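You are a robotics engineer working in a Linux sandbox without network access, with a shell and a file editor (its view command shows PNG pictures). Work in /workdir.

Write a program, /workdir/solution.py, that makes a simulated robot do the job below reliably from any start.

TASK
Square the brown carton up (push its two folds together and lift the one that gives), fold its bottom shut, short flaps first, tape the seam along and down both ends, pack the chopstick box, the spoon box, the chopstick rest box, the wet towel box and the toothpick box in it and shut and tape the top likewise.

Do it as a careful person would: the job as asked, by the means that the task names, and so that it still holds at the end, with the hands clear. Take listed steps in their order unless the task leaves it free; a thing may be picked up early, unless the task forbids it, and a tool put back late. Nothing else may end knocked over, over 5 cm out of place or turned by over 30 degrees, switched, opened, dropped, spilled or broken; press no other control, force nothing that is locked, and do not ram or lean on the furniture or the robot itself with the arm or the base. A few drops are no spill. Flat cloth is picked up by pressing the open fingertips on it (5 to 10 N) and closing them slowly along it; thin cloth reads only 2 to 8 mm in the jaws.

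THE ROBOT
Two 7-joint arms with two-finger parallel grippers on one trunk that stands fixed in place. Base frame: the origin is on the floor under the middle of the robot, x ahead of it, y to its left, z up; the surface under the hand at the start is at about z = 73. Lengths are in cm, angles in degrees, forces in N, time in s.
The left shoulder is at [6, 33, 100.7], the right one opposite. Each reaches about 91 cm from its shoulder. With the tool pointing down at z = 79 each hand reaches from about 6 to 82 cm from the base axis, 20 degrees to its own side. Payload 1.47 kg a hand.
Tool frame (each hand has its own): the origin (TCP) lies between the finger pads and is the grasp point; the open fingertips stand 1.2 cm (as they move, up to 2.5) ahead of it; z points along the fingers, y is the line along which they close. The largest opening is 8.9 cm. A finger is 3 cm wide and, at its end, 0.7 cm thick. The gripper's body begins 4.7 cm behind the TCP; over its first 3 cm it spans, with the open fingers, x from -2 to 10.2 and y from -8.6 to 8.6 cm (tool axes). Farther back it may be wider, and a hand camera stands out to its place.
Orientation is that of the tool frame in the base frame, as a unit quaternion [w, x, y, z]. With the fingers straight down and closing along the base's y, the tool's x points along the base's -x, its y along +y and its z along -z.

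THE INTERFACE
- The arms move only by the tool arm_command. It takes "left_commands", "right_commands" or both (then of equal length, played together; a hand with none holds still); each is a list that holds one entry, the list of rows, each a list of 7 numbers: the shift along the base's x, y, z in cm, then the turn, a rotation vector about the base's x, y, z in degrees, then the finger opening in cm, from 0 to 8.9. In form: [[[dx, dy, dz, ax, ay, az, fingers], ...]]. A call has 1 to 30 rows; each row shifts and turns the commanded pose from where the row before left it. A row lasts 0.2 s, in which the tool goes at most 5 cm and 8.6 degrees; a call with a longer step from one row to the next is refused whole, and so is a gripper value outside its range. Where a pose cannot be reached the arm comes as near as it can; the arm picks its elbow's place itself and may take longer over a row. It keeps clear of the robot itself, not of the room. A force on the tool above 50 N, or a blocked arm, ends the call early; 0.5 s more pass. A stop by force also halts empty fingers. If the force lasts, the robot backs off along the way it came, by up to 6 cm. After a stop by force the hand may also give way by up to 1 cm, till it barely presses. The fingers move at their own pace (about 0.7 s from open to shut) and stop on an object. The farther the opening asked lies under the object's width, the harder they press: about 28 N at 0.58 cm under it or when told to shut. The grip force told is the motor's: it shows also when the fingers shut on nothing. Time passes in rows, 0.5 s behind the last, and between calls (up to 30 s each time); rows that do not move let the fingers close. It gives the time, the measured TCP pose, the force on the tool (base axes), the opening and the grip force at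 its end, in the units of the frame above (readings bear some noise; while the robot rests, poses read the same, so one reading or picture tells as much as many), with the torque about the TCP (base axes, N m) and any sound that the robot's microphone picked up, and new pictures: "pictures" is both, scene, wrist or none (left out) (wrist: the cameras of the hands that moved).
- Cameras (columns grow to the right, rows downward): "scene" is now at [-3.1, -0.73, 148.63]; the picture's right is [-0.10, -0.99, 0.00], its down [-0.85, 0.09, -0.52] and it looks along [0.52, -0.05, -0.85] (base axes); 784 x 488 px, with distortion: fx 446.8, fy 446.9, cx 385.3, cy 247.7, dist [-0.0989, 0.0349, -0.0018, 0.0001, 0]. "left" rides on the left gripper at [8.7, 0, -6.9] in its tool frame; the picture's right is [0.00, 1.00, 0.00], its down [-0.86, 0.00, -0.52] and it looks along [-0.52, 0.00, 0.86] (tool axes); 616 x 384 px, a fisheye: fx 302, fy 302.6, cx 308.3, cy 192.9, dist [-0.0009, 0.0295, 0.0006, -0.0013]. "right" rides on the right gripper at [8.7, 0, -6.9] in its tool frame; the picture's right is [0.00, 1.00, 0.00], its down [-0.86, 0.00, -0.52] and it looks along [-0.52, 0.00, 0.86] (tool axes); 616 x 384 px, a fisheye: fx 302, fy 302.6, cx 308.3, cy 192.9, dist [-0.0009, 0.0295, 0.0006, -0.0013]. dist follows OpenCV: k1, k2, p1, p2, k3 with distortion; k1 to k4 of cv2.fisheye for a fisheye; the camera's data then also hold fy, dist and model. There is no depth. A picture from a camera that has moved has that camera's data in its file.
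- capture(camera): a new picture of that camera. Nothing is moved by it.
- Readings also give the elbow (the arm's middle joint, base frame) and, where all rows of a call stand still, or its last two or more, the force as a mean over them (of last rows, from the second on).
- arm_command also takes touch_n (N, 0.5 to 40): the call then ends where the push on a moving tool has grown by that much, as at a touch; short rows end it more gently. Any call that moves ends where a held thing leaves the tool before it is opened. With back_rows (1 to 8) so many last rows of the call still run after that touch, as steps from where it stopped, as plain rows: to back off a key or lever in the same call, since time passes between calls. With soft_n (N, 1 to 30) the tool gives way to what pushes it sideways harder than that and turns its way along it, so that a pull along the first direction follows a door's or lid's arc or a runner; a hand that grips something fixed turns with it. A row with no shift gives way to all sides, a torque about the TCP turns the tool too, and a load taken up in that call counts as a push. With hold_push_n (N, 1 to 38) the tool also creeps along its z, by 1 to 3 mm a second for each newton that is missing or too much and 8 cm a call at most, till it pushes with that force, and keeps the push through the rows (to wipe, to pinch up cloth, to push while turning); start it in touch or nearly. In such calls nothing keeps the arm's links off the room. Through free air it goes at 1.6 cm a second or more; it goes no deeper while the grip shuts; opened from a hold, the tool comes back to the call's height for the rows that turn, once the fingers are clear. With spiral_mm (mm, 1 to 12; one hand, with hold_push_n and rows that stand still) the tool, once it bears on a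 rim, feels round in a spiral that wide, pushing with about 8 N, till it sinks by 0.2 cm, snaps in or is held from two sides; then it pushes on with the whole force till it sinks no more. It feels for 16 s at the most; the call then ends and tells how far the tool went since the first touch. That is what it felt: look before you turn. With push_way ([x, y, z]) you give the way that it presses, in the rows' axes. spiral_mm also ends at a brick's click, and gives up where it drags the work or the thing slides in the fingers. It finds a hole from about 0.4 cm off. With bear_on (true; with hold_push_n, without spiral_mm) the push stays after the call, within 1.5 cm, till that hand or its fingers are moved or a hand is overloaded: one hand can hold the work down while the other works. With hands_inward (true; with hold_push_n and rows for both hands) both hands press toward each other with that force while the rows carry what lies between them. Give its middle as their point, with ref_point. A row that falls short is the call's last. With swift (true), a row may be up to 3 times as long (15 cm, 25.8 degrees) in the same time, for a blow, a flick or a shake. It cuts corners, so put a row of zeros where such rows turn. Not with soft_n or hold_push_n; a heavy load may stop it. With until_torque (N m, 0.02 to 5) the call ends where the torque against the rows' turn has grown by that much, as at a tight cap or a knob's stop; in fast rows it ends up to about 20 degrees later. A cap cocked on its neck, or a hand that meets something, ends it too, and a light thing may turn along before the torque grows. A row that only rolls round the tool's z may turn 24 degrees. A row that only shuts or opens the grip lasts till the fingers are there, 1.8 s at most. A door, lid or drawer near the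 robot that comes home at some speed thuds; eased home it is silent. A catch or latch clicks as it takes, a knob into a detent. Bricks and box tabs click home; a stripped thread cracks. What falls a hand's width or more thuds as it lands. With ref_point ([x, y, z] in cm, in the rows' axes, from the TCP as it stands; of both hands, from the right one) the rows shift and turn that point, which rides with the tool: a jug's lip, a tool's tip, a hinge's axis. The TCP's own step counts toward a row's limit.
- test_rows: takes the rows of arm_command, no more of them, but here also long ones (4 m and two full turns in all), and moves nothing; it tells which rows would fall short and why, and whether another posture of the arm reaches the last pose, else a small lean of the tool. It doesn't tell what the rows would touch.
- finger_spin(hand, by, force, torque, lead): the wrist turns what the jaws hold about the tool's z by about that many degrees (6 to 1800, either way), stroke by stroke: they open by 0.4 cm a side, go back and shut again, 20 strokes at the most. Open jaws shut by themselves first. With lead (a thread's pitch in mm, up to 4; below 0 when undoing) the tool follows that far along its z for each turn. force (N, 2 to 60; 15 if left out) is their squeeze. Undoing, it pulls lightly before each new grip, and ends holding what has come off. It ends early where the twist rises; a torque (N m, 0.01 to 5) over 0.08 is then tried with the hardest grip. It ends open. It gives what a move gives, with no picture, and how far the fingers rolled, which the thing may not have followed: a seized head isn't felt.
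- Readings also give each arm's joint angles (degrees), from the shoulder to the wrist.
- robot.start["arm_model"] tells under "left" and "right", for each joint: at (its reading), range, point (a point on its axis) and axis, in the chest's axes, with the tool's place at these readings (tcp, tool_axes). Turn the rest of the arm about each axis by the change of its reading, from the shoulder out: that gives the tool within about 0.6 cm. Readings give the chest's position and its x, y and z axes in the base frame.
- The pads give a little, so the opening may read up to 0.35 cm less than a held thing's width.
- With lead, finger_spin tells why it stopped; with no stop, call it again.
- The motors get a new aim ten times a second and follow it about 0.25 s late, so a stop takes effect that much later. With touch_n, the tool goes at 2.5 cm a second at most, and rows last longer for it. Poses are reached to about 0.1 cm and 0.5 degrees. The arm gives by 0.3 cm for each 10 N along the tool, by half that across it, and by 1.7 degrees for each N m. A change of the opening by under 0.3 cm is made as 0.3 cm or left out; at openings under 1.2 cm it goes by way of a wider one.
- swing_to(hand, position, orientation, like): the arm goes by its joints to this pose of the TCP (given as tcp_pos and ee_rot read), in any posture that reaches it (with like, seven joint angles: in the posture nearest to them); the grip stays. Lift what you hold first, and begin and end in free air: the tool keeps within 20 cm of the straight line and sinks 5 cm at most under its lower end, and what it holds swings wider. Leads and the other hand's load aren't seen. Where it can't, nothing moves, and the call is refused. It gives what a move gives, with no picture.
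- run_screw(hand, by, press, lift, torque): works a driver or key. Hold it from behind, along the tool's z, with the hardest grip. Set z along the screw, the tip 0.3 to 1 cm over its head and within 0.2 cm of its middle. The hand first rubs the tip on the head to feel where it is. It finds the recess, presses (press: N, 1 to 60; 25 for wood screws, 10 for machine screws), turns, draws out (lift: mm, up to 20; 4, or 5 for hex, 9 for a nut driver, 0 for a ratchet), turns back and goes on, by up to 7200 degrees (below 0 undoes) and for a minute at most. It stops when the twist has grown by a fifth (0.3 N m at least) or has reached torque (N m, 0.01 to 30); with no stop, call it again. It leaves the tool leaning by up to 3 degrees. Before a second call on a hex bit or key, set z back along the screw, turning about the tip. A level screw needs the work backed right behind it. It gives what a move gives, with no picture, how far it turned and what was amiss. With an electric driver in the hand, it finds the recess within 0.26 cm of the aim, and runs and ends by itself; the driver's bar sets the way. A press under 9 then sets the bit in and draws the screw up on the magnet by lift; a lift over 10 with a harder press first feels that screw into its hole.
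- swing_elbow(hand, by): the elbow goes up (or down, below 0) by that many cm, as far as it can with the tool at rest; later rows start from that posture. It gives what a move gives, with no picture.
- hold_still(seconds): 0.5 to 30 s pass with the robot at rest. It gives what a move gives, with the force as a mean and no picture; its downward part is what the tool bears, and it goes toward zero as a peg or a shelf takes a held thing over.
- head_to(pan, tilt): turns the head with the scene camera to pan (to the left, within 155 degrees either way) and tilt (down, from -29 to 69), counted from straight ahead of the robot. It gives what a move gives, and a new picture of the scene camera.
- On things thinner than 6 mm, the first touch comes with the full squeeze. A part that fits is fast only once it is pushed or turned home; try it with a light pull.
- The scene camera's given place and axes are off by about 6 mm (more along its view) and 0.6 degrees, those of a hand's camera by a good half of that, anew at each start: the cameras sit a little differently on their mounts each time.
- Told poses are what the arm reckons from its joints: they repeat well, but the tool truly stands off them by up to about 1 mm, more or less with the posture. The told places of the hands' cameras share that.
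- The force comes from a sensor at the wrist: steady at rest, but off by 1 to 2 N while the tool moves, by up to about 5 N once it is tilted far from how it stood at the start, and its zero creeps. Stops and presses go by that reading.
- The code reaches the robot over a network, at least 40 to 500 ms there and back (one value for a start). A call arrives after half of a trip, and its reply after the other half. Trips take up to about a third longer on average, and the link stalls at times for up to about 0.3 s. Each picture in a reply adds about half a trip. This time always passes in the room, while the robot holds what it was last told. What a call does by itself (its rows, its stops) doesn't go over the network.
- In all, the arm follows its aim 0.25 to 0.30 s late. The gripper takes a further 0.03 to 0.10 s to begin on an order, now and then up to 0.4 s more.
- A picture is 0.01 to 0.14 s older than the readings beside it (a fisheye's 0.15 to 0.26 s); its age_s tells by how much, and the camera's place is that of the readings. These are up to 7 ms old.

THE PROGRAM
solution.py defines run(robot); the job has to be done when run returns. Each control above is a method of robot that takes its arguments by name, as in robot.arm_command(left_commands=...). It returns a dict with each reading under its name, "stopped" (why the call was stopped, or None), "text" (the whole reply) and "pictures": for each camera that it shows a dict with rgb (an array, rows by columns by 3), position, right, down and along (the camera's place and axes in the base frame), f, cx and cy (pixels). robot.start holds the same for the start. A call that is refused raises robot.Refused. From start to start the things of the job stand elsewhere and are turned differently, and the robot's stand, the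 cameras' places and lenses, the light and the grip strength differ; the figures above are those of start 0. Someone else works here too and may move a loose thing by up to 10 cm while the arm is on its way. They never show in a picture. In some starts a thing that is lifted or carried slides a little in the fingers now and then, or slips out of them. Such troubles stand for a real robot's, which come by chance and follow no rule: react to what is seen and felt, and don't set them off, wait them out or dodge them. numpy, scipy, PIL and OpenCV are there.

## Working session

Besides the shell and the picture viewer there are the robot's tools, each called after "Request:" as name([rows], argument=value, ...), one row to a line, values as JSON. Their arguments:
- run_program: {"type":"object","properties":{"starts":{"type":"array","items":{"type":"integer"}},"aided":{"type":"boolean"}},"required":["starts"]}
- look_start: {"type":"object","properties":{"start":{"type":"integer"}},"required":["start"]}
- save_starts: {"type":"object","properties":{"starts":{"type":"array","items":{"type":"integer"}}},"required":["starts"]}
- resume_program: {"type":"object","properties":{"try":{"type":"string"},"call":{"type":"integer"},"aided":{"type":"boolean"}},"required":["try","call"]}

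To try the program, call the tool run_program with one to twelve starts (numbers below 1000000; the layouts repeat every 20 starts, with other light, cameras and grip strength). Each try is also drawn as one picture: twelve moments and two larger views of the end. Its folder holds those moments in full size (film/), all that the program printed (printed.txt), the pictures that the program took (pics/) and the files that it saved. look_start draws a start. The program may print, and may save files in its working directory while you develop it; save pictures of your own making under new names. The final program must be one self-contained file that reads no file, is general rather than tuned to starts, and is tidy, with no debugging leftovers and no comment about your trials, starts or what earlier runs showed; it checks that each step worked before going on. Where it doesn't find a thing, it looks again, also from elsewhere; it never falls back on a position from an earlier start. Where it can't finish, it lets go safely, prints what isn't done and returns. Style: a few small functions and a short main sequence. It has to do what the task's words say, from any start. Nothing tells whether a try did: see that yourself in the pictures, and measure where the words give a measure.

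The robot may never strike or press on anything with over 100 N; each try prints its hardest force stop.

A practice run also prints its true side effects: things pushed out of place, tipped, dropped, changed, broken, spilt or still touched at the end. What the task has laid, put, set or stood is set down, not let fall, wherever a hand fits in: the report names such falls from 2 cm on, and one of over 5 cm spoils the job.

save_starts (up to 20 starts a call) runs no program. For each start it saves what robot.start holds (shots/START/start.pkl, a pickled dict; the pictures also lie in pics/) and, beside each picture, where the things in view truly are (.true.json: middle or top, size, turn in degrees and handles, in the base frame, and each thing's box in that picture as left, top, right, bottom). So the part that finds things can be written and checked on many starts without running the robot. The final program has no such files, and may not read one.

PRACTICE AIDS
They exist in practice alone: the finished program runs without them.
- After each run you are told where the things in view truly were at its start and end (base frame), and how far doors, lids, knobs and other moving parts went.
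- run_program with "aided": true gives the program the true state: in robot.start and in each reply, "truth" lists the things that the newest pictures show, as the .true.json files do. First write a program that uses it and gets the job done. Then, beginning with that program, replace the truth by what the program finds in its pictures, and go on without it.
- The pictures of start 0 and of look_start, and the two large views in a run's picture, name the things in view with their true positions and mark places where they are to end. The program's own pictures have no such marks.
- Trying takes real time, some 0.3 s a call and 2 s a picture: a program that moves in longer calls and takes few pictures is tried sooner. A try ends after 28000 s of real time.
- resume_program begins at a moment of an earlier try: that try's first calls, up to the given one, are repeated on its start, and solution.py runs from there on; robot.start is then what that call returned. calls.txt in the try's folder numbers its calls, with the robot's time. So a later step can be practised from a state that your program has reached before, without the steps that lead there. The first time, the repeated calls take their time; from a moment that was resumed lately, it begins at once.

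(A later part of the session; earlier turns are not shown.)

```bash
cd /workdir && for f in dev/dry.py dev/k1.py dev/kin.py dev/lk.py dev/truth.py dev/s1.py dev/s2.py dev/t1.py dev/t2.py dev/e3.py dev/lg.sh; do echo "=== $f"; cat $f; done; ls runs | tail -12; ls runs/034_start3 | head -30; cat shots/0/pics/*scene*.true.json | head -80
```

```text
=== dev/dry.py
exec(open('/workdir/solution.py').read())
import pickle
st=pickle.load(open('/workdir/shots/0/start.pkl','rb'))
class R: start=st
b=Body(R())
def sw(h,path):
    c,q=b.plan(h,[b.hover(h,path[0])]+path); print(h[0],np.round(c),None if q is None else q.round(),end='  ')
b.prepare=sw; b.move=lambda *a,**k:False; brief=lambda *a:0; angles=brief
=== dev/k1.py
import sys,pickle; sys.path.insert(0,'/workdir/dev')
from truth import truth_of
exec(open('/workdir/solution.py').read())
def follow(arm,q,way,last,every=3,show=True):
    q=np.array([q],float); out=[]
    for w in way:
        d,r=leg(last,w); n=int(np.ceil(max(.1,np.linalg.norm(d)/4.5,np.linalg.norm(r)/8)))
        for k in range(1,n+1):
            p=(last[0]+d*k/n,Rotation.from_rotvec(r*k/n,degrees=True).as_matrix()@last[1],0); q0=q
            q,ok=arm.inverse(p,q,12); out.append((q[0],ok[0],np.abs(q-q0).max()))
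            if show and (k==n or k%every==0 or not ok[0]): print('   ',p[0],q[0].round(),ok[0],round(np.abs(q-q0).max()))
        last=w
    return q[0],last,out
def layout(s):
    st=pickle.load(open(f'/workdir/shots/{s}/start.pkl','rb')); T=truth_of(s)
    class R: start=st
    b=Body(R()); b.state['truth']=[dict(t,name=n) for n,t in T.items()]
    board=true_pose(b,MAT); gun=true_pose(b,GUN) or Pose(board.place+vec(-4.3,-31.2,0),0)
    place = np.clip(vec(53, 0, BOARD), board.place - [7, 6, 0], board.place + [5, 5, 0])
    return b,board,gun,Pose(place, max(0, 1.2 * place[1]))
if __name__=='__main__':
  for s in map(int,sys.argv[1:]):
    b,board,gun,pose=layout(s); arm=b.arms['right']; print(s,board,gun,pose)
    c,q=b.plan('right',[viewpoint(GUN, gun), gun_grip(gun, 6), tipping(gun)[-1]])
    q,last,_=follow(arm,q,[viewpoint(GUN,gun),gun_grip(gun,6),*tipping(gun)[3::4],tipping(gun)[-1]],b.hover('right',viewpoint(GUN,gun)),99)
    aside=vec(45, pose.place[1] - 32, 110); rim, along = on_rim(HALF_SHUT, pose), rot(Z, pose.yaw)[:, 1]
    def roller(place, up, tilt=0):
        down, behind = -Z * cos(tilt) - along * sin(tilt), Z * sin(tilt) - along * cos(tilt)
        return rim(place, 0, up) - down * 18.25 + behind * 3.35, frame(np.cross(behind, down), down), 0
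    turning = [(aside, rot(Z, 90) @ rot(Y, 70) @ frame(-Z, X), 0), (aside, rot(Z, -25) @ frame(X, -Z), 0), roller(-19, 4)]
    follow(arm,q,[shifted(last,Z*15),*turning,roller(-14,-6,-25),roller(0,1,15),roller(14,-6,60)],last,2)
=== dev/kin.py
import numpy as np, pickle
from scipy.spatial.transform import Rotation as Rot
def rodr(a, t):
    K = np.array([[0,-a[2],a[1]],[a[2],0,-a[0]],[-a[1],a[0],0]])
    return np.eye(3) + np.sin(t)*K + (1-np.cos(t))*K@K
class Arm:
    def __init__(s, start, h):
        m = start['arm_model'][h]; o = np.array(start['chest position'])
        s.at = np.array(m['at']); s.rng = np.array(m['range'])
        s.pt = np.array(m['point']) + o; s.ax = np.array(m['axis']); s.ax /= np.linalg.norm(s.ax,axis=1)[:,None]
        s.tcp = np.array(m['tcp']) + o; s.R = np.array(m['tool_axes']).T
    def fk(s, q):
        R = np.eye(3); t = np.zeros(3); P=[]; A=[]
        for i in range(7):
            P.append(R@s.pt[i]+t); A.append(R@s.ax[i])
            Q = rodr(s.ax[i], np.radians(q[i]-s.at[i]))
            t = t + R@(s.pt[i]-Q@s.pt[i]); R = R@Q
        return R@s.tcp+t, R@s.R, np.array(P), np.array(A)
    def ik(s, p, R, q0, it=60, mar=3):
        q = np.array(q0,float)
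        for _ in range(it):
            t,S,P,A = s.fk(q)
            e = np.r_[p-t, 20*Rot.from_matrix(R@S.T).as_rotvec()]
            if np.linalg.norm(e)<0.02: break
            J = np.vstack([np.cross(A,t-P).T, 20*A.T])
            for k in range(3):
                dq = np.degrees(J.T@np.linalg.solve(J@J.T+1.0*np.eye(6), e))
                bad = ((q<=s.rng[:,0]+mar)&(dq<0))|((q>=s.rng[:,1]-mar)&(dq>0))
                if not bad.any(): break
                J[:,bad]=0
            dq *= min(1, 15/ max(1e-9,np.abs(dq).max()))
            q = np.clip(q+dq, s.rng[:,0]+mar, s.rng[:,1]-mar)
        return q, np.linalg.norm(e)
if __name__=='__main__':
    st = pickle.load(open('/workdir/shots/0/start.pkl','rb'))
    np.set_printoptions(precision=2,suppress=True)
    for h in ('left','right'):
        a = Arm(st,h); p,R,P,A=a.fk(np.zeros(7)); print(p,R,P,A,sep='\n')
    a=Arm(st,'right'); print(a.fk([6.5, 15.5, -1.7, 112.4, 0.6, 52.2, -175.5])[:2])
    for i in range(20):
        st = pickle.load(open(f'/workdir/shots/{i}/start.pkl','rb'))
        print(i, st['left_tcp_pos'], st['left_joint angles'], st['right_tcp_pos'], st['right_joint angles'], st['pictures']['scene']['position'], st['pictures']['scene']['f'], st['pictures']['left']['f'], st['head pan, tilt'], st['chest position'])
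=== dev/lk.py
import sys,pickle,glob,time
exec(open('/workdir/dev/base.py').read()+open('/workdir/dev/see.py').read())
np.set_printoptions(precision=1,suppress=True,linewidth=200)
from PIL import Image
def load(pat):
    out=[]
    for f in sorted(glob.glob(f'/workdir/runs/{pat}/look*.pkl')):
        d=pickle.load(open(f,'rb')); d['f']=f.split('/')[-2]+'/'+f[-7:-4]; d['th']=eval(d['thing']); d['pose']=Pose(*d['pose']); d['true']=d['true'] and Pose(*d['true']); out.append(d)
    return out
def draw(pic,th,poses,im=None):
    im=pic['rgb'].copy() if im is None else im
    for p,col in zip(poses,((0,255,0),(255,0,255),(0,255,255))):
        if p is None: continue
        for part in th.parts:
            P=p.place+part@rot(Z,p.yaw).T; P=np.concatenate([P[:,None]*t+P[None]*(1-t) for t in np.linspace(0,1,9)]).reshape(-1,3)
            u=pixels(pic,P); u=u[(u!=-1).all(1)]
            if len(u): cv2.polylines(im,[np.int32(cv2.convexHull(u)*16)],True,col,1,cv2.LINE_AA,4)
    return im
def sheet(ims,cols=3,size=(616,384),name='a'):
    ims=[cv2.resize(i,size,interpolation=cv2.INTER_AREA) for i in ims]; ims=ims+[ims[0]*0]*(-len(ims)%cols)
    Image.fromarray(np.vstack([np.hstack(ims[i:i+cols]) for i in range(0,len(ims),cols)])).save(f'/workdir/v/{name}.png')
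def err(p,t): return np.r_[(p.place-t.place)[:2],(p.yaw-t.yaw+90)%180-90]
=== dev/truth.py
import json,glob,pickle
import numpy as np
def truth_of(s):
    T={}
    for f in sorted(glob.glob(f'/workdir/shots/{s}/pics/*.true.json')):
        d=json.load(open(f)); d=d if isinstance(d,list) else d.get('things',d)
        for t in d: T[t['name']]=t
    return T
=== dev/s1.py
def square(b, c, yaw):
    Q = rot(Z, yaw); ex, ey = Q[:, 0], Q[:, 1]; R0 = Q @ UP_CAM
    L = c + ey * 12 - ex * 1.0; Rt = c - ey * 29 - ex * 1.0; L[2] = Rt[2] = 73.8
    pl, pr = L + ey * 1.2, Rt - ey * 1.3
    plan_swing(b, 'left', [tip_pose(pl + Z * 12, R0), tip_pose(pl, R0), tip_pose(pl - ey * 12, rot(ex, -45) @ R0)])
    plan_swing(b, 'right', [tip_pose(pr + Z * 12, R0), tip_pose(pr, R0), tip_pose(pr + ey * 18 + Z * 12, R0)])
    both(b, [(*b.cmd['left'], 0)] * 4, [(*b.cmd['right'], 0)] * 4)
    both(b, [tip_pose(pl + Z * 1, R0), tip_pose(pl + Z * .15, R0)], [tip_pose(pr + Z * 1, R0), tip_pose(pr + Z * .15, R0)]); brief(b, 'down')
    b.go('right', b.cmd['right'][0] + ey * 3, step=.2, touch_n=4); brief(b, 'touch')
    pl = b.cmd['left'][0] - Z * TIP; pr = b.pose('right')[0] - Z * TIP; pr[2] = pl[2]
    def at(a):
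        load = np.interp(a, [2, 3, 18, 24, 40, 60, 90], [1.2, 1.4, 3, 3, 1, .5, .5])
        shift = np.interp(a, [45, 95], [0, 12]); tilt = np.interp(a, [45, 110], [0, 45])
        s = np.interp(a, [30, 70, 100], [17, 16, 14.5])
        r = pr + ey * (17 - shift + load - (17 if a < 90 else s) * cosd(a)) + Z * (s * sind(a) - .6)
        if a <= 2: r[2] = pr[2]
        return tip_pose(pl - ey * shift + Z * (.7 * sind(tilt) + tilt / 200), rot(ex, -tilt) @ R0), tip_pose(r, R0)
    for seg in ([2, 2, 4, 7, 10, 14, 18, 21, 24], [28, 32, 36, 40, 45], range(50, 95, 5), range(95, 120, 5)):
        w = [at(a) for a in seg]
        both(b, [x[0] for x in w], [x[1] for x in w], step=.9, turn=4, pictures='scene'); brief(b, seg[-1]); angles(b)
    for k in range(7):
        b.go('right', b.cmd['right'][0] + V(0, 1.3, -.7), step=.4, pictures='scene' if k % 2 else None); brief(b, k)
        if k % 2: angles(b)
        if np.linalg.norm(b.force('right')) > 12: break
    b.take(b.r.hold_still(seconds=8)); snap(b, 'scene'); angles(b)
    b.go('right', b.cmd['right'][0] + V(0, -19, 5), step=1.2, pictures='scene'); brief(b, 'released'); angles(b)
    both(b, [(b.cmd['left'][0] + V(0, 6, 8), b.cmd['left'][1])], [(b.cmd['right'][0] + V(0, -3, 3), R0)], pictures='scene'); angles(b)
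def run(robot):
    b = Bot(robot); t = b.truth['brown carton']
    square(b, V(*t['centre']), t['yaw'] + 90)
=== dev/s2.py
def square(b, c, yaw):
    Q = rot(Z, yaw); ex, ey = Q[:, 0], Q[:, 1]; R0 = Q @ UP_CAM; RF = rot(ex, 20) @ R0; W = 5
    A = c + ey * 12 - ex * 2.8; A[2] = BOARD; C = A - ey * 41
    stop = lambda p, t=0: pad(p + Z * .7 * sind(t), rot(ex, -t) @ R0, 0)
    fork = lambda p: pad(p, RF, W, 1)
    plan_swing(b, 'left', [stop(A + Z * 10), stop(A), stop(A - ey * 7, 25)])
    plan_swing(b, 'right', [stop(C + Z * 10), stop(C), fork(C + ey * 29 + Z * 12)])
    both(b, [stop(A + Z * 10)] * 3 + [stop(A - ey * .5 + Z * 2.2), stop(A + ey * 2.4 + Z * 2.2), stop(A + ey * 1.5 + Z * 1.5)],
         [stop(C + Z * 10)] * 3 + [stop(C - ey * 1.5 + Z * k) for k in (5, 2.5, 1.7)], step=2)
    for h in ('left', 'right'):
        b.go(h, b.cmd[h][0] - Z * 2.2, step=.3, touch_n=3); brief(b, 'board', [h])
        b.go(h, b.pose(h)[0] + Z * .2)
    b.go('right', b.cmd['right'][0] + ey * 3.5, step=.25, touch_n=5); brief(b, 'touch')
    L, R = [b.pose(h)[0] - Z * reach(0) for h in ('left', 'right')]
    print('gap', (L - R) @ ey - 1.4)
    give = 0
    for _ in range(4):
        f = (b.force('left') - b.force('right')) @ ey / 2
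        if f > 27: break
        give += (30 - f) / 22
        both(b, [stop(L - ey * give)], [stop(R + ey * give)], step=.4); brief(b, 'load')
    def corner(a): return L - ey * (24.7 + .8 * sind(a) + 17 * cosd(a)) + Z * (.6 + 17 * sind(a))
    def push(a, loaded=1):
        load = np.interp(a, [12, 22, 40], [give, .7 * give, .25]) * loaded
        r = R + ey * (17 * (1 - cosd(a)) + load) + Z * (17 * (sind(a) - sind(2)) - np.interp(a, [15, 50], [0, 2.5]))
        return stop(L - ey * load, np.interp(a, [45, 70], [0, 12])), stop(r)
    def run(w, **k): return both(b, [x[0] for x in w], [x[1] for x in w], turn=4, **k)
    for seg in (np.arange(2.7, 9, .7), [10, 12, 14, 17, 20, 24], [28, 32, 36, 40], range(45, 80, 5)):
        run([push(a) for a in seg], step=.9, pictures='scene'); brief(b, round(seg[-1])); angles(b)
    run([push(a, 0) for a in range(65, 10, -10)], step=2)
    def at(a, press=0):
        load = np.interp(a, [15, 40, 80, 90], [.5, .7, .3, 0])
        shift = np.interp(a, [45, 70], [0, 6]); depth = W * sind(20)
        q = corner(a) + ey * (load - shift + (depth * sind(20) / cosd(20) if a < 70 else (depth - .4) * cosd(a) / sind(a))) + Z * (.3 - press - depth)
        return stop(L - ey * shift, np.interp(a, [50, 80], [0, 25])), fork(q)
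    p, _, _ = at(15)[1]
    b.play({'right': b.rows('right', [(b.cmd['right'][0] - ey * .5 + Z * 8,), (p - ey * 2 + Z * 8, RF, W)], 3)}, pictures='scene'); angles(b)
    b.go('right', p - ey * 2, step=2, pictures='scene'); angles(b)
    for seg in ([15, 20, 25, 30, 35, 40, 45], range(50, 85, 5)):
        run([at(a) for a in seg], step=1, pictures='scene'); brief(b, seg[-1]); angles(b)
    b.go('right', *at(82, .8)[1], step=.3); brief(b, 'press')
    b.go('left', b.cmd['left'][0] + ey * 6 + Z * 14, step=3)
    b.go('left', b.cmd['left'][0] + ey * 12 + Z * 6, pictures='scene'); brief(b, 'left off'); angles(b)
    for seg in (range(85, 110, 5), range(110, 130, 5), [130, 133, 135], [137], [139]):
        b.play({'right': b.rows('right', [at(a, np.interp(a, [90, 120], [.8, .5]))[1] for a in seg], 1)}, pictures='scene'); brief(b, seg[-1], ['right']); angles(b)
        if b.force('right')[2] > 25: break
    b.play({'right': b.rows('right', [at(a)[1] for a in range(130, 65, -10)], 2)})
    b.go('right', b.cmd['right'][0] - ey * 3 + Z * 6, pictures='scene'); angles(b)
def run(robot):
    b = Bot(robot); t = b.truth['brown carton']
    square(b, V(*t['centre']), t['yaw'] + 90)
=== dev/t1.py
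exec(open('/workdir/dev/base.py').read())
import pickle, json, glob
np.set_printoptions(precision=0, suppress=True, linewidth=200)
st=pickle.load(open('/workdir/shots/0/start.pkl','rb')); A=Arm(st,'right')
def truth(s):
    T={}
    for f in glob.glob(f'/workdir/shots/{s}/pics/*.true.json'):
        d=json.load(open(f))
        for t in (d if isinstance(d,list) else d['things']): T[t['name']]=t
    return T
S=frame(X*sin(18)-Z*cos(18),-X)
def roller(c,psi,place,up,tilt):
    al=rot(Z,psi)@Y; down,behind=-Z*cos(tilt)-al*sin(tilt),Z*sin(tilt)-al*cos(tilt)
    G=np.column_stack([down,behind,np.cross(down,behind)])
    return c+al*place+Z*up-down*18.25+behind*3.35, G@S, 0
if __name__=='__main__':
  for s in range(20):
    T=truth(s); g=T.get('red tape gun'); b=T.get('teal prep board'); ch=T.get('chopstick box')
    if not g: print(s,'no gun'); continue
    c=T['brown carton']; board=vec(*c['centre'])+vec(.5,-9.5,0); spot=np.clip(vec(53,0,0),board-[7,3,0],board+[5,5,0])
    R=rot(Z,g['yaw']); p=vec(*g['centre'])+R@vec(-4.1,-1.7,0)
    out=[s,'board',board[:2],'spot',spot[:2],'gun',p[:2],g['yaw'],'chop',ch and (vec(*ch['centre'][:2]),ch['yaw'])]
    spot[2]=92.5
    path=[roller(spot,0,*a) for a in ((-19,3,0),(-15,-6,0),(-13,1,5),(-7,1,15),(4,1,30),(12,1,45),(14,-6,45))]
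    for sg in (1,-1):
        mid=[(vec(44,-32,105),rot(vec(1,0,-1),sg*a)@S,0) for a in (45,90,135)]
        k,q=A.plan([(p,R@S,0),(p+Z*20,R@S,0)]+mid+path,np.zeros(7)); out+=[f'{k:5.1f}',q]
    print(*out)
=== dev/t2.py
exec(open('/workdir/dev/base.py').read()+open('/workdir/dev/see.py').read())
import pickle
np.set_printoptions(precision=0, suppress=True, linewidth=200)
st=pickle.load(open('/workdir/shots/0/start.pkl','rb')); A={h:Arm(st,h) for h in HANDS}
def hover(hand,w): return vec(30, 27 * SIDE[hand], 123) + w[1][:, 2] * [14, 10, 4], w[1], w[2]
def cost(shape,start,goal,bias,hand,sl=30):
    depth,_,height=np.ptp(shape.parts[0],axis=0)/2
    def grip(share,out=0,up=0):
        roll, along = rot(Y, 90 * share), Y * SIDE[hand]
        middle = start + share * (goal - start) + Z * (height * cos(90 * share) + depth * sin(90 * share) + up)
        slant = roll @ rot(Y, -45 - bias) @ -Z
        return tips(middle + along * (12.4 + out) - roll[:, 0] * 1.2, frame(slant * sin(sl) - along * cos(sl), -slant), 3, x=1.5)
    path=[grip(0,10,18),grip(0,3),*[grip(s,0,1.5) for s in np.linspace(0,1,4)],grip(1,8,14)]
    return A[hand].plan([hover(hand,path[0])]+path,np.zeros(7))[0]
for s,g in (((66,6),(59,0)),((59,0),(59,0)),((50,17),(53,9)),((53,9),(53,9)),((45,-7),(50,-7)),((40,5),(45,0))):
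    for shape in (TUBE,LYING):
        print(s,g,*[[round(cost(shape,vec(*s,BOARD),vec(*g,BOARD),b,h,sl)) if np.isfinite(cost(shape,vec(*s,BOARD),vec(*g,BOARD),b,h,sl)) else -1 for h in HANDS] for b,sl in ((0,30),(10,30),(0,38))])
=== dev/e3.py
def run(robot):
    b = Bot(robot); print(robot.start.keys())
    RL = frame(-Z, X)
    RR = frame(-Z, -X)
    b.grip={'left':2,'right':0}
    b.cmd['right']=(b.pose('right')[0]+V(0,.15,0),RR)
    for i in range(14):
        b.go('right', b.cmd['right'][0]+V(0,.2,0)); brief(b,i)
        if i%3==2: snap(b,'scene'); snap(b,'right'); angles(b)
        if b.force('right')[1]<-35: break
    snap(b,'scene'); snap(b,'right'); angles(b)
    T=b.truth; a0=T['brown carton left wall']['now']; 
    if a0<5: return
    hinge = V(43.6, T['brown carton']['centre'][1]+12, 74)
    p0 = b.pose('right')[0]; pl=b.pose('left')[0]
    for a in (20,35,50,65,80,95,110,125):
        if a<a0+3: continue
        r = np.radians(a); r0 = np.radians(a0)
        Q = rot(X, -max(0,a-70))
        tip = p0+V(0,0,-2.44)+V(0,17*(np.cos(r0)-np.cos(r)),17*(np.sin(r)-np.sin(r0))-min(2.5,a/20))
        b.play({'right': b.rows('right',[(tip+V(0,0,2.44),)], step=.8), 'left': b.rows('left',[(hinge+Q@(pl-hinge)+V(0,0,1.3*np.sin(np.radians(max(0,a-70)))*2.3), Q@RL)], turn=3)}, pictures='scene'); brief(b,a); angles(b)
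    p = b.cmd['right'][0]
    for d in (3,6,10,15):
        b.go('right', p+V(0,-d,0), step=1, pictures='scene'); brief(b,-d); angles(b)
    b.take(robot.hold_still(seconds=10)); brief(b,'still'); snap(b,'scene'); angles(b)
=== dev/lg.sh
# lg.sh run pattern-to-drop
for f in /workdir/runs/$1*/printed.txt; do echo "== $f"; grep -v -E "^ *$|${2:-zzzz}" $f | cut -c1-${3:-170}; done
030_start6
031_start6
032_start1
033_start0
034_start0
034_start1
034_start13
034_start16
034_start18
034_start2
034_start3
034_start6
calls.txt
film
film.png
look001.pkl
look002.pkl
look003.pkl
look004.pkl
look005.pkl
look006.pkl
look007.pkl
look008.pkl
look009.pkl
look010.pkl
look011.pkl
look012.pkl
look013.pkl
look014.pkl
look015.pkl
look016.pkl
look017.pkl
look018.pkl
look019.pkl
look020.pkl
look021.pkl
look022.pkl
look023.pkl
look024.pkl
look025.pkl
look026.pkl
look027.pkl
{"time_s": 0.0, "things": [{"name": "brown carton", "centre": [43.6, 10.6, 74.0], "size": [24.0, 10.1, 0.4], "yaw": -90.0, "tilt": 0, "foot_top_z": [73.8, 74.1]}, {"name": "chopstick box", "centre": [47.3, -44.5, 75.3], "size": [22.5, 4.2, 3.0], "yaw": 166.0, "tilt": 0, "foot_top_z": [73.8, 76.8], "box": [555, 164, 589, 261]}, {"name": "brown carton inside", "top": [39.1, 10.6, 82.6], "size": [22.8, 15.8], "yaw": -90.0}, {"name": "spoon box", "centre": [32.3, 33.6, 75.6], "size": [14.0, 5.0, 3.6], "yaw": -88.0, "tilt": 0, "foot_top_z": [73.8, 77.4], "box": [133, 291, 220, 335]}, {"name": "chopstick rest box", "centre": [40.3, 33.1, 75.3], "size": [11.0, 4.5, 3.0], "yaw": -93.0, "tilt": 0, "foot_top_z": [73.8, 76.8], "box": [152, 260, 219, 290]}, {"name": "wet towel box", "centre": [48.4, 36.8, 75.6], "size": [12.5, 5.0, 3.6], "yaw": 74.0, "tilt": 0, "foot_top_z": [73.8, 77.4], "box": [136, 220, 209, 260]}, {"name": "toothpick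 box", "centre": [59.9, 30.8, 75.4], "size": [7.5, 4.2, 3.2], "yaw": -14.0, "tilt": 0, "foot_top_z": [73.8, 77.0], "box": [190, 174, 225, 213]}, {"name": "brown carton back bottom flap", "centre": [34.2, -6.4, 75.0], "handles": [[30.7, -10.3, 75.0]], "moves": "turns", "axis": [0.0, -1.0, 0.0], "pivot": [38.5, -6.4, 75.0], "now": 0.0, "shut_open": [90.0, 0.0], "box": [332, 259, 462, 312]}, {"name": "brown carton back wall", "centre": [43.5, -6.4, 75.0], "moves": "turns", "axis": [-1.0, 0.0, 0.0], "pivot": [43.5, -18.4, 74.8], "now": 178.0, "shut_open": [90.0, 0.0], "box": [328, 216, 456, 272]}, {"name": "teal prep board", "centre": [44.1, 1.1, 73.4], "size": [92.0, 35.0, 0.8], "yaw": -90.0, "tilt": 0, "foot_top_z": [73.0, 73.8], "box": [104, 164, 605, 355]}, {"name": "brown carton back top flap", "centre": [52.9, -6.4, 75.0], "handles": [[56.4, -6.4, 75.0]], "moves": "turns", "axis": [0.0, 1.0, 0.0], "pivot": [48.6, -6.4, 75.0], "now": 0.0, "shut_open": [90.0, 0.0], "box": [328, 183, 445, 226]}, {"name": "brown carton left wall", "centre": [43.6, 14.1, 74.7], "moves": "turns", "axis": [-1.0, 0.0, 0.0], "pivot": [43.6, 5.6, 74.8], "now": 2.0, "shut_open": [90.0, 0.0], "box": [241, 228, 330, 280]}, {"name": "brown carton left bottom flap", "centre": [34.6, 14.1, 74.7], "handles": [[31.1, 11.4, 74.8]], "moves": "turns", "axis": [0.0, -1.0, 0.03], "pivot": [38.9, 14.1, 74.7], "now": 0.0, "shut_open": [90.0, 0.0], "box": [240, 269, 330, 321]}, {"name": "brown carton front bottom flap", "centre": [34.2, 10.6, 74.0], "handles": [[30.7, 14.5, 74.0]], "moves": "turns", "axis": [0.0, 1.0, 0.0], "pivot": [38.5, 10.6, 74.0], "now": 0.0, "shut_open": [90.0, 0.0], "box": [240, 272, 370, 325]}, {"name": "brown carton left top flap", "centre": [52.6, 14.1, 74.7], "handles": [[56.0, 14.1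, 74.7]], "moves": "turns", "axis": [0.0, 1.0, -0.03], "pivot": [48.2, 14.1, 74.7], "now": 0.0, "shut_open": [90.0, 0.0], "box": [246, 194, 327, 237]}, {"name": "red tape gun", "centre": [43.9, -28.4, 76.7], "size": [30.7, 12.5, 5.8], "yaw": 0.0, "tilt": 0, "foot_top_z": [73.8, 79.6], "handles": [[34.5, -30.1, 76.7]], "box": [464, 157, 537, 299]}]}
```

```bash
cd /workdir && cat runs/034_start3/printed.txt | cut -c1-190 | grep -v '^ *$' | head -300
```

```text
    2 find board [49.4 -3. ] 0 q 0.70 err None
    2 find spoon box [36.8 29.4] -90 q 0.55 err [-0.5  1.1 -3. ]
    2 swing left 33.5 [-24. -43.  24. 112.   1. 107.  85.]
    8 survey spoon box [37.2 27.8] -87.5 q 0.41 err [-0.1 -0.5 -0.5]
   16 survey spoon box [37.3 28.4] -88.0 q 0.41 err [ 0.   0.1 -1. ]
   16 mount left [3.  0.7 0.8] l[37.1 34.5 92.6]F[0 1 0]w8.9
   22 find tape gun [ 45.8 -34.2] 0 q 0.75 err None
   22 swing right 14.4 [ 21. -41.  -8. 116.   9. 101. -74.]
   28 survey tape gun [ 46.  -35.2] 1.5 q 0.51 err [0.2 0.1 0.5]
   36 survey tape gun [ 45.8 -35.1] 1.5 q 0.51 err [-0.   0.2  0.5]
   36 mount right [ 0.6 -1.2  0.2] r[ 47.  -25.8  92.3]F[0 0 0]w8.9
   42 find carton [48.8 -1.8] 0 q 0.76 err [-0.3  1.6 -1. ]
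   42 swing right 5.7 [  6. -45.   5. 120.   1.  89.  10.]
   47 survey carton [49.3 -2.4] 0.0 q 0.49 err [ 0.2  1.  -1. ]
   51 swing left 8.1 [  6. -38.   4. 112.   3. 106.  10.]
   52 swing right 8.1 [  6. -38.   4. 112.   3. 106.  10.]
   63 board left l[46.5 20.1 76.2]F[0 0 1]w0.0 r[ 46.5 -24.8  78.2]F[0 0 0]w0.0
   66 board right l[46.5 20.1 76.4]F[0 0 0]w0.0 r[ 46.5 -24.8  76.2]F[0 0 1]w0.0
   70 gap 42.83 l[46.5 20.3 76.4]F[0 2 0]w0.0 r[ 46.5 -22.5  76.5]F[0 0 0]w0.0
   72 both l[46.5 20.3 76.3]F[-3 20  4]w0.0 r[ 46.5 -22.5  76.5]F[ -3 -21   6]w0.0
   73 both l[46.6 20.3 76.3]F[-2 26  5]w0.0 r[ 46.5 -22.5  76.5]F[ -3 -28   7]w0.0
   77 both l[46.5 20.5 76.2]F[ 0 18 -1]w0.0 r[ 46.7 -21.3  82.8]F[ -2 -21   6]w0.0
   82 both l[46.6 21.3 76.6]F[-4 20  7]w0.0 r[ 46.8 -14.   90.8]F[ -5 -20  12]w0.0
   82 angles W 61.1 - 118.9 B 0.0 0.0 0.1 0.0 T 0.0 -0.0 - 0.0 [49.5, 7.5, 74.0] -90.0 0
   85 both l[46.6 20.5 76.4]F[0 0 0]w0.0 r[ 46.6 -22.1  80.3]F[0 0 0]w0.0
   94 both l[46.6 15.6 76.5]F[0 2 0]w0.0 r[ 46.5 -12.2  92.8]F[ 0 -1  1]w5.1
  104 STOP stopped in row 23 (right hand): the held thing left the tool; the commanded pose is now th
  104 held l[46.5 33.6 98.4]F[0 0 0]w0.0 r[46.7  1.8 87.7]F[-5 -5 14]w5.2
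  115 STOP stopped in row 3 (right hand): the held thing left the tool; the commanded pose is now the
  122 angles W 93.2 93.2 86.8 B 0.0 0.0 - 0.0 T - - - - [49.6, 1.9, 74.0] -90.0 0
  122 find carton [49.9  3.4] 0.0 q 0.49 err [0.3 1.5 0. ]
  122 swing right 6.9 [ 14. -44.   1. 120.  -3.  89.  14.]
  128 survey carton [49.5  3.4] 0.5 q 0.38 err [-0.1  1.5  0.5]
  131 swing left 17.6 [ 52. -73. -31. 150.  15.  42. -98.]
  134 swing right 17.1 [ 58. -77. -34. 150.   5.  42. -90.]
  149 squeeze -0.4 6.69 l[48.3 18.6 82.7]F[2 7 1]w3.0 r[ 48.6 -11.9  82.5]F[-2 -6  1]w3.0
  150 squeeze -0.7 9.89 l[48.4 18.6 82.7]F[ 1 10  3]w3.0 r[ 48.7 -11.9  82.6]F[-2 -9  1]w3.0
  151 squeeze -0.88 12.05 l[48.4 18.6 82.7]F[ 0 12  1]w3.0 r[ 48.7 -11.9  82.6]F[ -2 -11   1]w3.0
  157 down 0.24 l[53.1 15.1 88.8]F[ 0  3 -1]w3.0 r[ 53.3 -15.3  88.8]F[-1  0  0]w3.0
  163 find carton [53.6  0. ] -10 q 0.36 err [  0.4  -0.1 -11. ]
  163 swing right 8.6 [ 35. -45.  -9. 120. -13.  91.  26.]
  169 survey carton [53.2  0.3] 0.5 q 0.30 err [ 0.   0.2 -0.5]
  172 swing left 10.3 [  4. -40.   0. 115.  15. 103.  98.]
  176 swing right 13.9 [ 11. -40.  -3. 115.  13. 102. 101.]
  185 angles W 87.5 87.5 92.5 B 82.5 82.2 -2.9 -2.9 T 0.0 -0.0 - - [44.7, 0.9, 87.4] -90.0 90
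  198 angles W 87.7 87.7 92.3 B 94.4 94.3 -1.4 -1.4 T - -0.0 - 1.3 [44.3, 0.8, 87.4] -90.0 90
  205 press right 16 [15.   1.2]
  216 angles W 87.7 87.7 92.3 B 88.6 83.7 39.1 -1.4 T 0.0 -0.0 - - [44.4, 1.4, 87.4] -89.0 90
  225 press right 16 [14.3  1.4]
  234 angles W 89.5 89.5 90.5 B 86.0 86.9 31.2 40.5 T 0.0 - - 1.7 [44.9, 0.9, 87.4] -89.0 90
  238 find carton [56.6  1.8] 0 q 0.32 err [ 3.   0.7 -1. ]
  238 swing right 7.5 [ 23. -44.  -3. 120.  -8.  90.  19.]
  245 survey carton [53.2  0.5] 1.0 q 0.34 err [-0.4 -0.5  0. ]
  248 survey carton [53.7  0.5] 0.5 q 0.38 err [ 0.1 -0.5 -0.5]
  251 swing left 6.9 [ -2. -41.  -0. 118.  26. 102.  94.]
  265 press left 22 [14.3  2. ]
  265 angles W 90.2 90.3 89.8 B 89.7 89.7 90.0 90.0 T 0.0 - - 0.6 [43.6, 0.9, 87.3] -88.0 90
  265 swing right 6.4 [ 21. -44.  -3. 120.  -7.  90.  18.]
  271 survey carton [52.   1.8] 2.0 q 0.38 err [-0.2  0.5 -1. ]
  274 find tape gun [ 45.8 -34.2] 0 q 0.75 err None
  274 swing right 11.2 [  6. -45.   5. 120.   1.  89.  10.]
  280 survey tape gun [ 46.  -35.2] 2.5 q 0.45 err None
  291 grip 28.0 l[53.9  7.1 93.9]F[ 2  0 14]w8.4 r[ 46.8 -35.2  76.8]F[ 1 -1  0]w2.2
  295 gun [ 3.7 -1.7  0.2] 67 T [-0.08, -0.24, -0.1] F [0.3, -0.8, -0.5]
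  306 gun [ 3.7 -1.8  0.1] 89 T [-0.08, 0.1, -0.11] F [0.3, 0.6, -3.4]
  310 press right 6.5 [5.9 1.9]
  312 roll 0 [  0.6 -13.3  -0.2] rip l[53.9  7.2 93.8]F[ 1  1 14]w8.4 r[ 52.9 -21.9 107.6]F[ 0 -4 -2]w2.2
  321 press right 7.5 [7.2 1.3]
  323 roll 1 [ 0.5 -7.2  1. ] riprip l[53.9  7.2 93.8]F[ 2  0 13]w8.4 r[ 52.2  -3.7 112. ]F[1 0 4]w2.2
  323 press right 7.5 [7.4 0. ]
  325 roll 2 [ 0.4 -2.1  1. ] rip, rip l[53.9  7.2 93.8]F[ 1  0 13]w8.4 r[ 52.1   1.4 112. ]F[0 0 4]w2.2
  325 press right 7.5 [7.6 0. ]
  327 STOP stopped in row 3 (left hand): the held thing left the tool; the commanded pose is now the 
  334 roll 3 [0.1 4.  1.1] rip r[ 51.7  12.2 111. ]F[0 1 0]w2.2
  335 press right 7.5 [7.2 0.3]
  339 roll 4 [-0.1  9.7  1. ] riprip, rip r[ 51.2  23.7 107.6]F[0 1 3]w2.2
  349 press left 18 [16.3  2.4]
  350 press right 7 [6.5 0.1]
  358 press right 6 [6.1 1.9]
  358 corner rip l[52.3 -1.4 95. ]F[ 0  2 16]w0.0 r[ 50.8  28.6 104.6]F[ 0  7 -1]w2.2
  360 roll 5 [-0.4 12.7 -5.7] riprip l[52.3 -1.4 95. ]F[ 0  1 15]w0.0 r[50.8 28.6 98.9]F[ 0  6 -3]w2.2
  360 gun [ 3.7 -1.7  0.1] 90 T [0.7, 0.27, -0.2] F [0.1, 5.6, -2.6]
      moved red tape gun [51.1, 24.4, 98.5] [49.8, -33.3, 76.7] 3.0 0
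  385 gun down 0.05 r[ 46.  -35.2  76.8]F[-2  0 -1]w2.2
  390 find carton [54.2  1.2] -10 q 0.34 err [  1.3  -0.3 -13. ]
  390 swing right 7.1 [ 17. -44.  -0. 120.  -5.  89.  16.]
  395 survey carton [52.8  1.4] 4.5 q 0.39 err [-0.1 -0.   1.5]
  398 swing left 16.5 [ 50. -72. -30. 151.  14.  39. -95.]
  402 swing right 17.6 [ 59. -77. -35. 149.   7.  45. -94.]
  418 squeeze -0.4 4.74 l[50.6 16.5 83.2]F[0 6 0]w3.0 r[ 53.  -13.9  83.3]F[ 0 -2  1]w3.0
  419 squeeze -0.79 9.13 l[50.7 16.4 83.2]F[ 0 10  0]w3.0 r[ 53.1 -13.9  83.3]F[ 0 -7  2]w3.0
  420 squeeze -0.99 12.19 l[50.8 16.4 83.2]F[-1 13 -1]w3.0 r[ 53.2 -13.9  83.4]F[  0 -11   3]w3.0
  426 down 0.51 l[53.2 15.  84.4]F[ 0  2 -1]w3.0 r[ 53.3 -15.5  84.3]F[-1  0  0]w2.9
  433 find carton [53.6  1.2] 0 q 0.42 err [0.4 1.4 0. ]
  433 swing right 9.3 [ 23. -44.  -3. 120.  -8.  90.  19.]
  441 survey carton [53.2  0.4] -0.5 q 0.42 err [-0.   0.6 -0.5]
  445 swing left 18.9 [ 58. -77. -34. 150.   5.  42. -90.]
  449 swing right 17.9 [ 58. -77. -34. 150.   5.  41. -89.]
  464 squeeze -0.4 5.45 l[52.3 15.7 82.7]F[ 2  6 -2]w3.0 r[ 52.1 -14.7  82.7]F[-1 -4  1]w3.0
  465 squeeze -0.76 10.26 l[52.4 15.7 82.7]F[ 1 11 -1]w3.0 r[ 52.1 -14.6  82.7]F[-2 -8  2]w3.1
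  467 squeeze -0.91 12.05 l[52.6 15.7 82.7]F[ 1 13  0]w3.0 r[ 52.3 -14.6  82.8]F[ -1 -10   3]w3.0
  474 down -0.04 l[53.2 15.2 84.4]F[ 0  3 -2]w3.0 r[ 53.1 -15.2  84.4]F[-1 -1  1]w3.0
  480 find carton [54.2  0.6] -5 q 0.40 err [ 1.1  0.7 -5. ]
  480 swing right 7.4 [ 23. -44.  -3. 120.  -8.  90.  19.]
  487 survey carton [53.2  0.7] -1.5 q 0.29 err [ 0.1  0.8 -1.5]
  490 find chopstick box [ 49.4 -44.4] 0 q 0.65 err [-0.8  1.7 -1. ]
  490 swing right 6.4 [ -4. -45.  10. 120.   6.  90.   4.]
  496 survey chopstick box [ 62.1 -45.8] 1.0 q 0.72 err [11.9  0.3  0. ]
   AIDED
  504 grip r[ 50.1 -46.1  76.9]F[-1  0  0]w4.2
  511 box chopstick box ([54.2, 0.8, 95.2], 88.0, 0) tcp [54.2  0.8 96.8] carton [53.1, 0.0, 74.6] -90.0
  515 set down 17.4 r[54.2  0.8 95.1]F[ 0  0 -2]w4.2
TROUBLE pack: the chopstick box does not go in
      moved chopstick box [54.2, 0.8, 93.5] [50.3, -46.3, 75.3] 1.0 0
  524 angles W - 90.3 - B - 89.9 - - T 0.8 1.4 - 1.1 [61.8, -0.1, 79.0] -90.0 90
  529 find carton [54.2  0.6] -5 q 0.40 err [ 1.1  0.7 -5. ]
  529 swing right 6.9 [ 14. -44.   1. 120.  -3.  89.  14.]
  534 survey carton [53.1  0.6] -1.5 q 0.28 err [-0.   0.7 -1.5]
  537 find chopstick box [ 50.  -44.4] 0 q 0.66 err [-0.3  1.9 -1. ]
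  537 swing right 6.3 [ -4. -45.  10. 120.   6.  90.   4.]
  543 survey chopstick box [ 50.5 -46.1] 1.5 q 0.79 err [0.2 0.1 0.5]
  551 grip r[ 50.4 -46.2  76.8]F[0 0 0]w4.2
  558 box chopstick box ([54.0, 0.4, 94.7], 88.0, 0) tcp [54.   0.6 96.8] carton [53.1, 0.0, 74.6] -90.0
      moved chopstick box [53.9, 0.4, 94.6] [54.0, 0.3, 76.1] 88.0 0
  569 set down 0.46 r[54.   0.6 78.1]F[ 0  0 -2]w4.2
      moved chopstick box [54.0, 0.3, 76.1] [59.7, 0.1, 76.0] 90.0 0
  577 pushed r[55.9  0.6 78.4]F[-2 -1  0]w0.0
  580 box chopstick box ([59.7, 0.1, 76.0], 90.0, 0) tcp [53.1  0.7 99.3] carton [53.3, 0.0, 74.6] -90.0
  586 find carton [54.2  1.2] 0 q 0.40 err [0.9 1.3 0. ]
  586 swing right 7.3 [ 14. -44.   1. 120.  -3.  89.  14.]
  594 survey carton [53.6 -0.4] 0.0 q 0.30 err [ 0.3 -0.3  0. ]
  598 find spoon box [37.4 29.4] -90 q 0.55 err [ 0.1  1.1 -3. ]
  598 swing left 29.1 [-41. -54.  24. 119.  25.  97. -18.]
  604 survey spoon box [37.4 28. ] -87.0 q 0.34 err [ 0.1 -0.3  0. ]
  613 grip l[37.4 28.  77.8]F[ 0  0 -1]w5.0
  619 box spoon box ([52.6, 4.0, 95.6], -90.0, 0) tcp [52.5  3.8 97.8] carton [53.3, 0.0, 74.6] -90.0
      moved spoon box [52.6, 4.0, 95.6] [52.6, 4.1, 76.3] -90.0 0
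  630 set down -0.14 l[52.5  3.8 78.5]F[ 0  0 -2]w5.0
      moved spoon box [52.6, 4.1, 76.3] [47.3, 4.1, 76.3] -90.0 0
  638 pushed l[51.3  3.8 78.4]F[0 0 0]w0.0
  642 box spoon box ([47.3, 4.1, 76.3], -90.0, 0) tcp [53.6  3.8 99.2] carton [53.3, 0.0, 74.6] -90.0
  646 find carton [54.2  0.6] -5 q 0.40 err [ 0.9  0.7 -5. ]
  646 swing right 6.6 [ 14. -44.   1. 120.  -3.  89.  14.]
  652 survey carton [53.5  0.7] 0.0 q 0.31 err [0.2 0.8 0. ]
  655 find chopstick rest box [44.6 29.4] -84 q 0.63 err [-0.7  1.2  7. ]
  655 swing left 18.6 [ 50. -48. -16. 119. -21.  94.  34.]
  662 survey chopstick rest box [45.2 28.1] -91.5 q 0.49 err [-0.1 -0.1 -0.5]
  672 grip l[45.2 28.3 77.3]F[0 0 0]w4.5
  678 box chopstick rest box ([53.6, -4.4, 95.3], -90.0, 0) tcp [53.5 -4.3 97.3] carton [53.3, 0.0, 74.6] -90.0
      moved chopstick rest box [53.5, -4.4, 95.3] [53.6, -4.5, 76.0] -90.0 0
  689 set down -0.14 l[53.5 -4.4 78. ]F[0 0 0]w4.5
  694 box chopstick rest box ([53.6, -4.5, 76.0], -90.0, 0) tcp [53.5 -4.2 99. ] carton [53.3, 0.0, 74.6] -90.0
  699 find carton [54.2  0.6] -5 q 0.40 err [ 0.9  0.7 -5. ]
  699 swing right 6.6 [ 14. -44.   1. 120.  -3.  89.  14.]
  704 survey carton [53.6  0.7] 0.0 q 0.31 err [0.3 0.8 0. ]
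  708 find wet towel box [54.8 38.4] -84 q 0.42 err [ 0.2  1.4 -1. ]
  708 swing left 4.1 [ 10. -44.   3. 120.  -1.  89.  12.]
  714 find again wet towel box [54.2 36.6] -84 q 0.57 err [-0.4 -0.4 -1. ]
  716 swing left 10.6 [ 10. -44.   3. 120.  -1.  89.  12.]
  721 survey wet towel box [54.6 37.1] -83.5 q 0.46 err [-0.   0.1 -0.5]
  730 grip l[54.6 37.1 77.9]F[0 0 0]w4.9
  738 box wet towel box ([53.7, -4.0, 95.6], 91.0, 0) tcp [53.7 -3.9 97.9] carton [53.3, 0.0, 74.6] -90.0
  747 set down -0.1 l[53.7 -3.9 81.6]F[0 0 0]w4.9
  753 box wet towel box ([53.7, -4.0, 79.3], 90.0, 0) tcp [53.5 -3.8 98.9] carton [53.3, 0.0, 74.6] -90.0
  758 find carton [54.2  0.6] -5 q 0.40 err [ 0.9  0.7 -5. ]
  758 swing right 6.6 [ 14. -44.   1. 120.  -3.  89.  14.]
  765 survey carton [53.6  0.7] -0.5 q 0.30 err [ 0.3  0.8 -0.5]
  768 find toothpick box [64.4 30. ] -78 q 0.59 err [0.1 1.1 3. ]
  768 swing left 9.6 [ 14. -44.   1. 120.  -3.  89.  14.]
  776 survey toothpick box [62.9 29.2] -89.5 q 0.18 err [-1.4  0.3 -8.5]
   AIDED
  785 grip l[64.4 27.5 77.5]F[0 0 0]w4.1
  791 box toothpick box ([53.9, 7.3, 95.4], 90.0, 0) tcp [53.8  5.8 97.5] carton None None
      moved toothpick box [53.9, 7.3, 95.4] [53.9, 7.2, 76.1] 90.0 0
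  802 set down -0.13 l[53.8  5.8 78.2]F[0 0 0]w4.1
  807 box toothpick box ([54.0, 7.2, 76.1], 90.0, 0) tcp [53.6  5.8 99.1] carton None None
  811 find carton [54.2  0.6] -5 q 0.41 err [ 0.9  0.7 -5. ]
  811 swing right 6.6 [ 14. -44.   1. 120.  -3.  89.  14.]
  818 survey carton [53.6  0.7] -0.5 q 0.31 err [ 0.3  0.8 -0.5]
  821 swing left 9.6 [  6. -40.  -1. 115.  15. 103.  98.]
  826 swing right 14.6 [ 13. -40.  -5. 116.  12. 102. 103.]
  836 angles W 90.3 90.3 89.7 B 89.7 89.7 - 90.0 T 89.2 93.6 -0.2 0.7 [62.0, -0.1, 79.0] -91.0 90
  849 angles W 90.3 - 89.7 B 89.7 89.7 90.0 90.0 T 92.3 91.6 -0.2 -0.3 [62.0, -0.1, 79.0] -91.0 90
  856 press right 16 [15.6  1.1]
  867 angles W 90.3 90.3 89.7 B 89.7 89.7 - 90.0 T 86.6 85.8 -0.2 38.1 [62.0, -0.1, 79.0] -91.0 90
  876 press right 16 [14.8  1.4]
  885 angles W 90.2 90.2 89.8 B 89.7 89.7 90.0 90.0 T 86.5 86.8 40.0 37.0 [62.1, -0.1, 79.0] -91.0 90
  888 find carton [54.2  1.2] 0 q 0.50 err [0.8 1.1 1. ]
  888 swing right 7.0 [ 20. -44.  -2. 120.  -6.  90.  18.]
  894 survey carton [53.1 -0.4] -0.5 q 0.36 err [-0.3 -0.5  0.5]
  898 swing left 7.2 [ -2. -41.  -0. 118.  25. 103.  93.]
  911 press left 22 [16.1  2. ]
  911 angles W 90.2 - 89.8 B 89.7 89.7 90.0 90.0 T 89.7 89.7 90.0 90.0 [62.1, -0.1, 79.0] -91.0 90
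  911 swing right 6.1 [ 17. -44.  -0. 120.  -5.  89.  16.]
  917 survey carton [53.2  0.7] -1.0 q 0.34 err [-0.2  0.6  0. ]
  921 find tape gun [ 45.8 -34.2] 0 q 0.73 err None
  921 swing right 11.2 [  6. -45.   5. 120.   1.  89.  10.]
  925 survey tape gun [ 46.  -35.1] 4.0 q 0.45 err None
  937 grip 27.7 l[53.4  6.  85.8]F[-2  0 16]w8.4 r[ 46.8 -35.1  76.8]F[-1 -1  0]w2.2
  942 gun [ 4.  -1.7  0.3] 64 T [-0.15, -0.32, -0.15] F [-0.6, -1.1, 1.8]
  952 gun [ 4.  -1.9  0.3] 87 T [-0.08, 0.15, -0.14] F [0.2, 0.8, -3.2]
  956 press right 6.5 [6.1 1.6]
  958 roll 0 [ -0.2 -13.9  -0.4] ripsnap, rip l[53.4  6.1 85.8]F[ 0  1 15]w8.4 r[ 52.8 -23.4  99.5]F[ 0 -5 -3]w2.2
  966 press right 7.5 [6.8 1.3]
  968 roll 1 [-0.  -7.2  1. ] riprip l[53.4  6.1 85.8]F[ 0  0 14]w8.4 r[ 53.1  -4.9 103.8]F[0 0 4]w2.2
  968 press right 7.5 [7.2 0. ]
  970 roll 2 [ 0.1 -2.3  1. ] rip, rip l[53.4  6.1 85.8]F[ 0  0 14]w8.4 r[ 53.2   0.  103.8]F[0 0 4]w2.2
  970 press right 7.5 [7. 0.]
  972 STOP stopped in row 3 (left hand): the held thing left the tool; the commanded pose is now the 
  980 roll 3 [0.1 3.8 1. ] rip l[ 57.7  42.7 111.5]F[1 0 0]w0.0 r[ 53.4  10.9 102.8]F[ 0  1 -2]w2.2
  981 press right 7.5 [7.6 0.5]
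  985 roll 4 [0.3 9.6 0.9] riprip, rip l[ 57.7  42.6 111.5]F[1 0 0]w0.0 r[53.6 22.5 99.3]F[0 0 3]w2.2
  994 press left 18 [15.3  2.5]
  994 press right 7 [6.6 0. ]
 1004 press right 6 [5.4 2.4]
 1004 corner  l[53.4 -2.5 86.6]F[-2  3 14]w0.0 r[53.6 27.  96.7]F[0 6 3]w2.2
 1006 roll 5 [ 0.2 13.1 -2. ]  l[53.3 -2.5 86.6]F[-1  0 12]w0.0 r[53.  28.4 93.9]F[ 1 31 28]w2.6
      moved red tape gun [53.3, 24.3, 94.3] [50.9, -32.9, 76.7] 4.0 0
 1030 gun down 0.2 r[ 45.9 -35.   77. ]F[-2  0 -1]w2.2
TROUBLE seal: the tape does not take
 1035 angles W - - - B - - - - T 90.0 - - - [62.3, -0.4, 79.0] -91.0 90
 1037 find carton [54.8  0.6] -5 q 0.48 err [ 1.2  0.8 -4. ]
 1037 swing right 6.8 [ 16. -44.  -0. 120.  -4.  89.  16.]
 1043 survey carton [53.4 -0.5] -1.0 q 0.39 err [-0.2 -0.3  0. ]
 1046 swing left 7.5 [ -2. -41.  -0. 118.  25. 103.  93.]
 1059 press left 22 [20.3  2. ]
 1059 angles W 90.2 - 89.8 B 89.7 89.7 90.0 90.0 T 90.0 90.0 90.2 90.2 [62.4, -0.4, 79.0] -91.0 90
 1059 swing right 6.1 [ 16. -44.  -0. 120.  -4.  89.  16.]
 1065 survey carton [53.4  0.5] -1.0 q 0.35 err [-0.3  0.7  0. ]
 1069 find tape gun [ 47.  -34.2] 5 q 0.75 err None
 1069 swing right 11.1 [  6. -45.   5. 120.   1.  89.  10.]
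 1074 survey tape gun [ 47.1 -34.8] 5.5 q 0.46 err None
 1085 grip 27.8 l[53.8  6.  86.1]F[-1  0 18]w8.2 r[ 47.9 -34.8  76.8]F[ 0 -2  2]w2.2
 1090 gun [ 3.8 -1.8  0.1] 67 T [-0.14, -0.19, -0.16] F [0.1, -1.3, -1.0]
 1099 gun [ 3.7 -1.9  0.1] 89 T [-0.06, 0.14, -0.15] F [0.0, 0.9, -3.1]
 1103 press right 6.5 [6.2 1.5]
 1105 roll 0 [ -0.1 -13.4   0.1] ripsnap, rip, rip l[53.9  6.  86.1]F[-1  1 18]w8.2 r[ 53.  -23.6  99.6]F[ 0 -2  0]w2.2
 1115 press right 7.5 [8.2 1.6]
 1117 roll 1 [-0.1 -7.1  0.7] rip l[53.9  6.  86.1]F[ 0  0 17]w8.2 r[ 53.3  -5.2 103.6]F[0 0 5]w2.2
 1117 press right 7.5 [8. 0.]
 1119 roll 2 [-0.  -2.1  0.7] rip, rip l[53.9  6.  86.1]F[ 0  0 17]w8.2 r[ 53.4  -0.1 103.6]F[0 0 5]w2.2
 1119 press right 7.5 [7.9 0. ]
 1121 STOP stopped in row 3 (left hand): the held thing left the tool; the commanded pose is now the 
 1128 roll 3 [0.1 3.8 0.7] rip, rip l[ 57.8  42.4 111.6]F[1 0 0]w0.0 r[ 53.5  10.7 102.6]F[0 0 1]w2.2
 1129 press right 7.5 [7.  0.2]
 1133 roll 4 [0.1 9.9 0.7] rip, rip l[ 57.8  42.4 111.6]F[1 0 0]w0.0 r[53.6 22.4 99.3]F[0 0 4]w2.2
 1142 press left 18 [13.8  2.5]
 1142 press right 7 [7. 0.]
 1151 press right 6 [4.5 2.4]
 1151 corner rip l[53.4 -2.7 86.6]F[-3  3 13]w0.0 r[53.6 26.7 96.4]F[ 1  5 -1]w2.2
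 1153 roll 5 [ 0.1 12.4 -6.1] riprip, snap, rip l[53.4 -2.7 86.6]F[-3  2 13]w0.0 r[53.7 26.7 90.8]F[ 0  4 -3]w2.2
 1153 gun [ 3.8 -1.7  0.1] 90 T [0.7, 0.14, -0.06] F [0.2, 4.5, -3.0]
      moved red tape gun [53.7, 22.6, 90.2] [51.1, -32.6, 76.7] 5.0 0
 1178 gun down 0.3 r[ 47.1 -34.7  77.1]F[-2  0 -2]w2.2
 1182 find carton [54.8  0.6] -5 q 0.48 err [ 0.7  0.9 -3. ]
 1182 swing right 6.8 [ 16. -44.  -0. 120.  -4.  89.  16.]
 1188 survey carton [53.8 -0.8] -1.0 q 0.38 err [-0.3 -0.5  1. ]
 1192 angles W - - - B - - - - T 90.0 90.0 - - [62.8, -0.6, 79.0] -92.0 90
DONE
```

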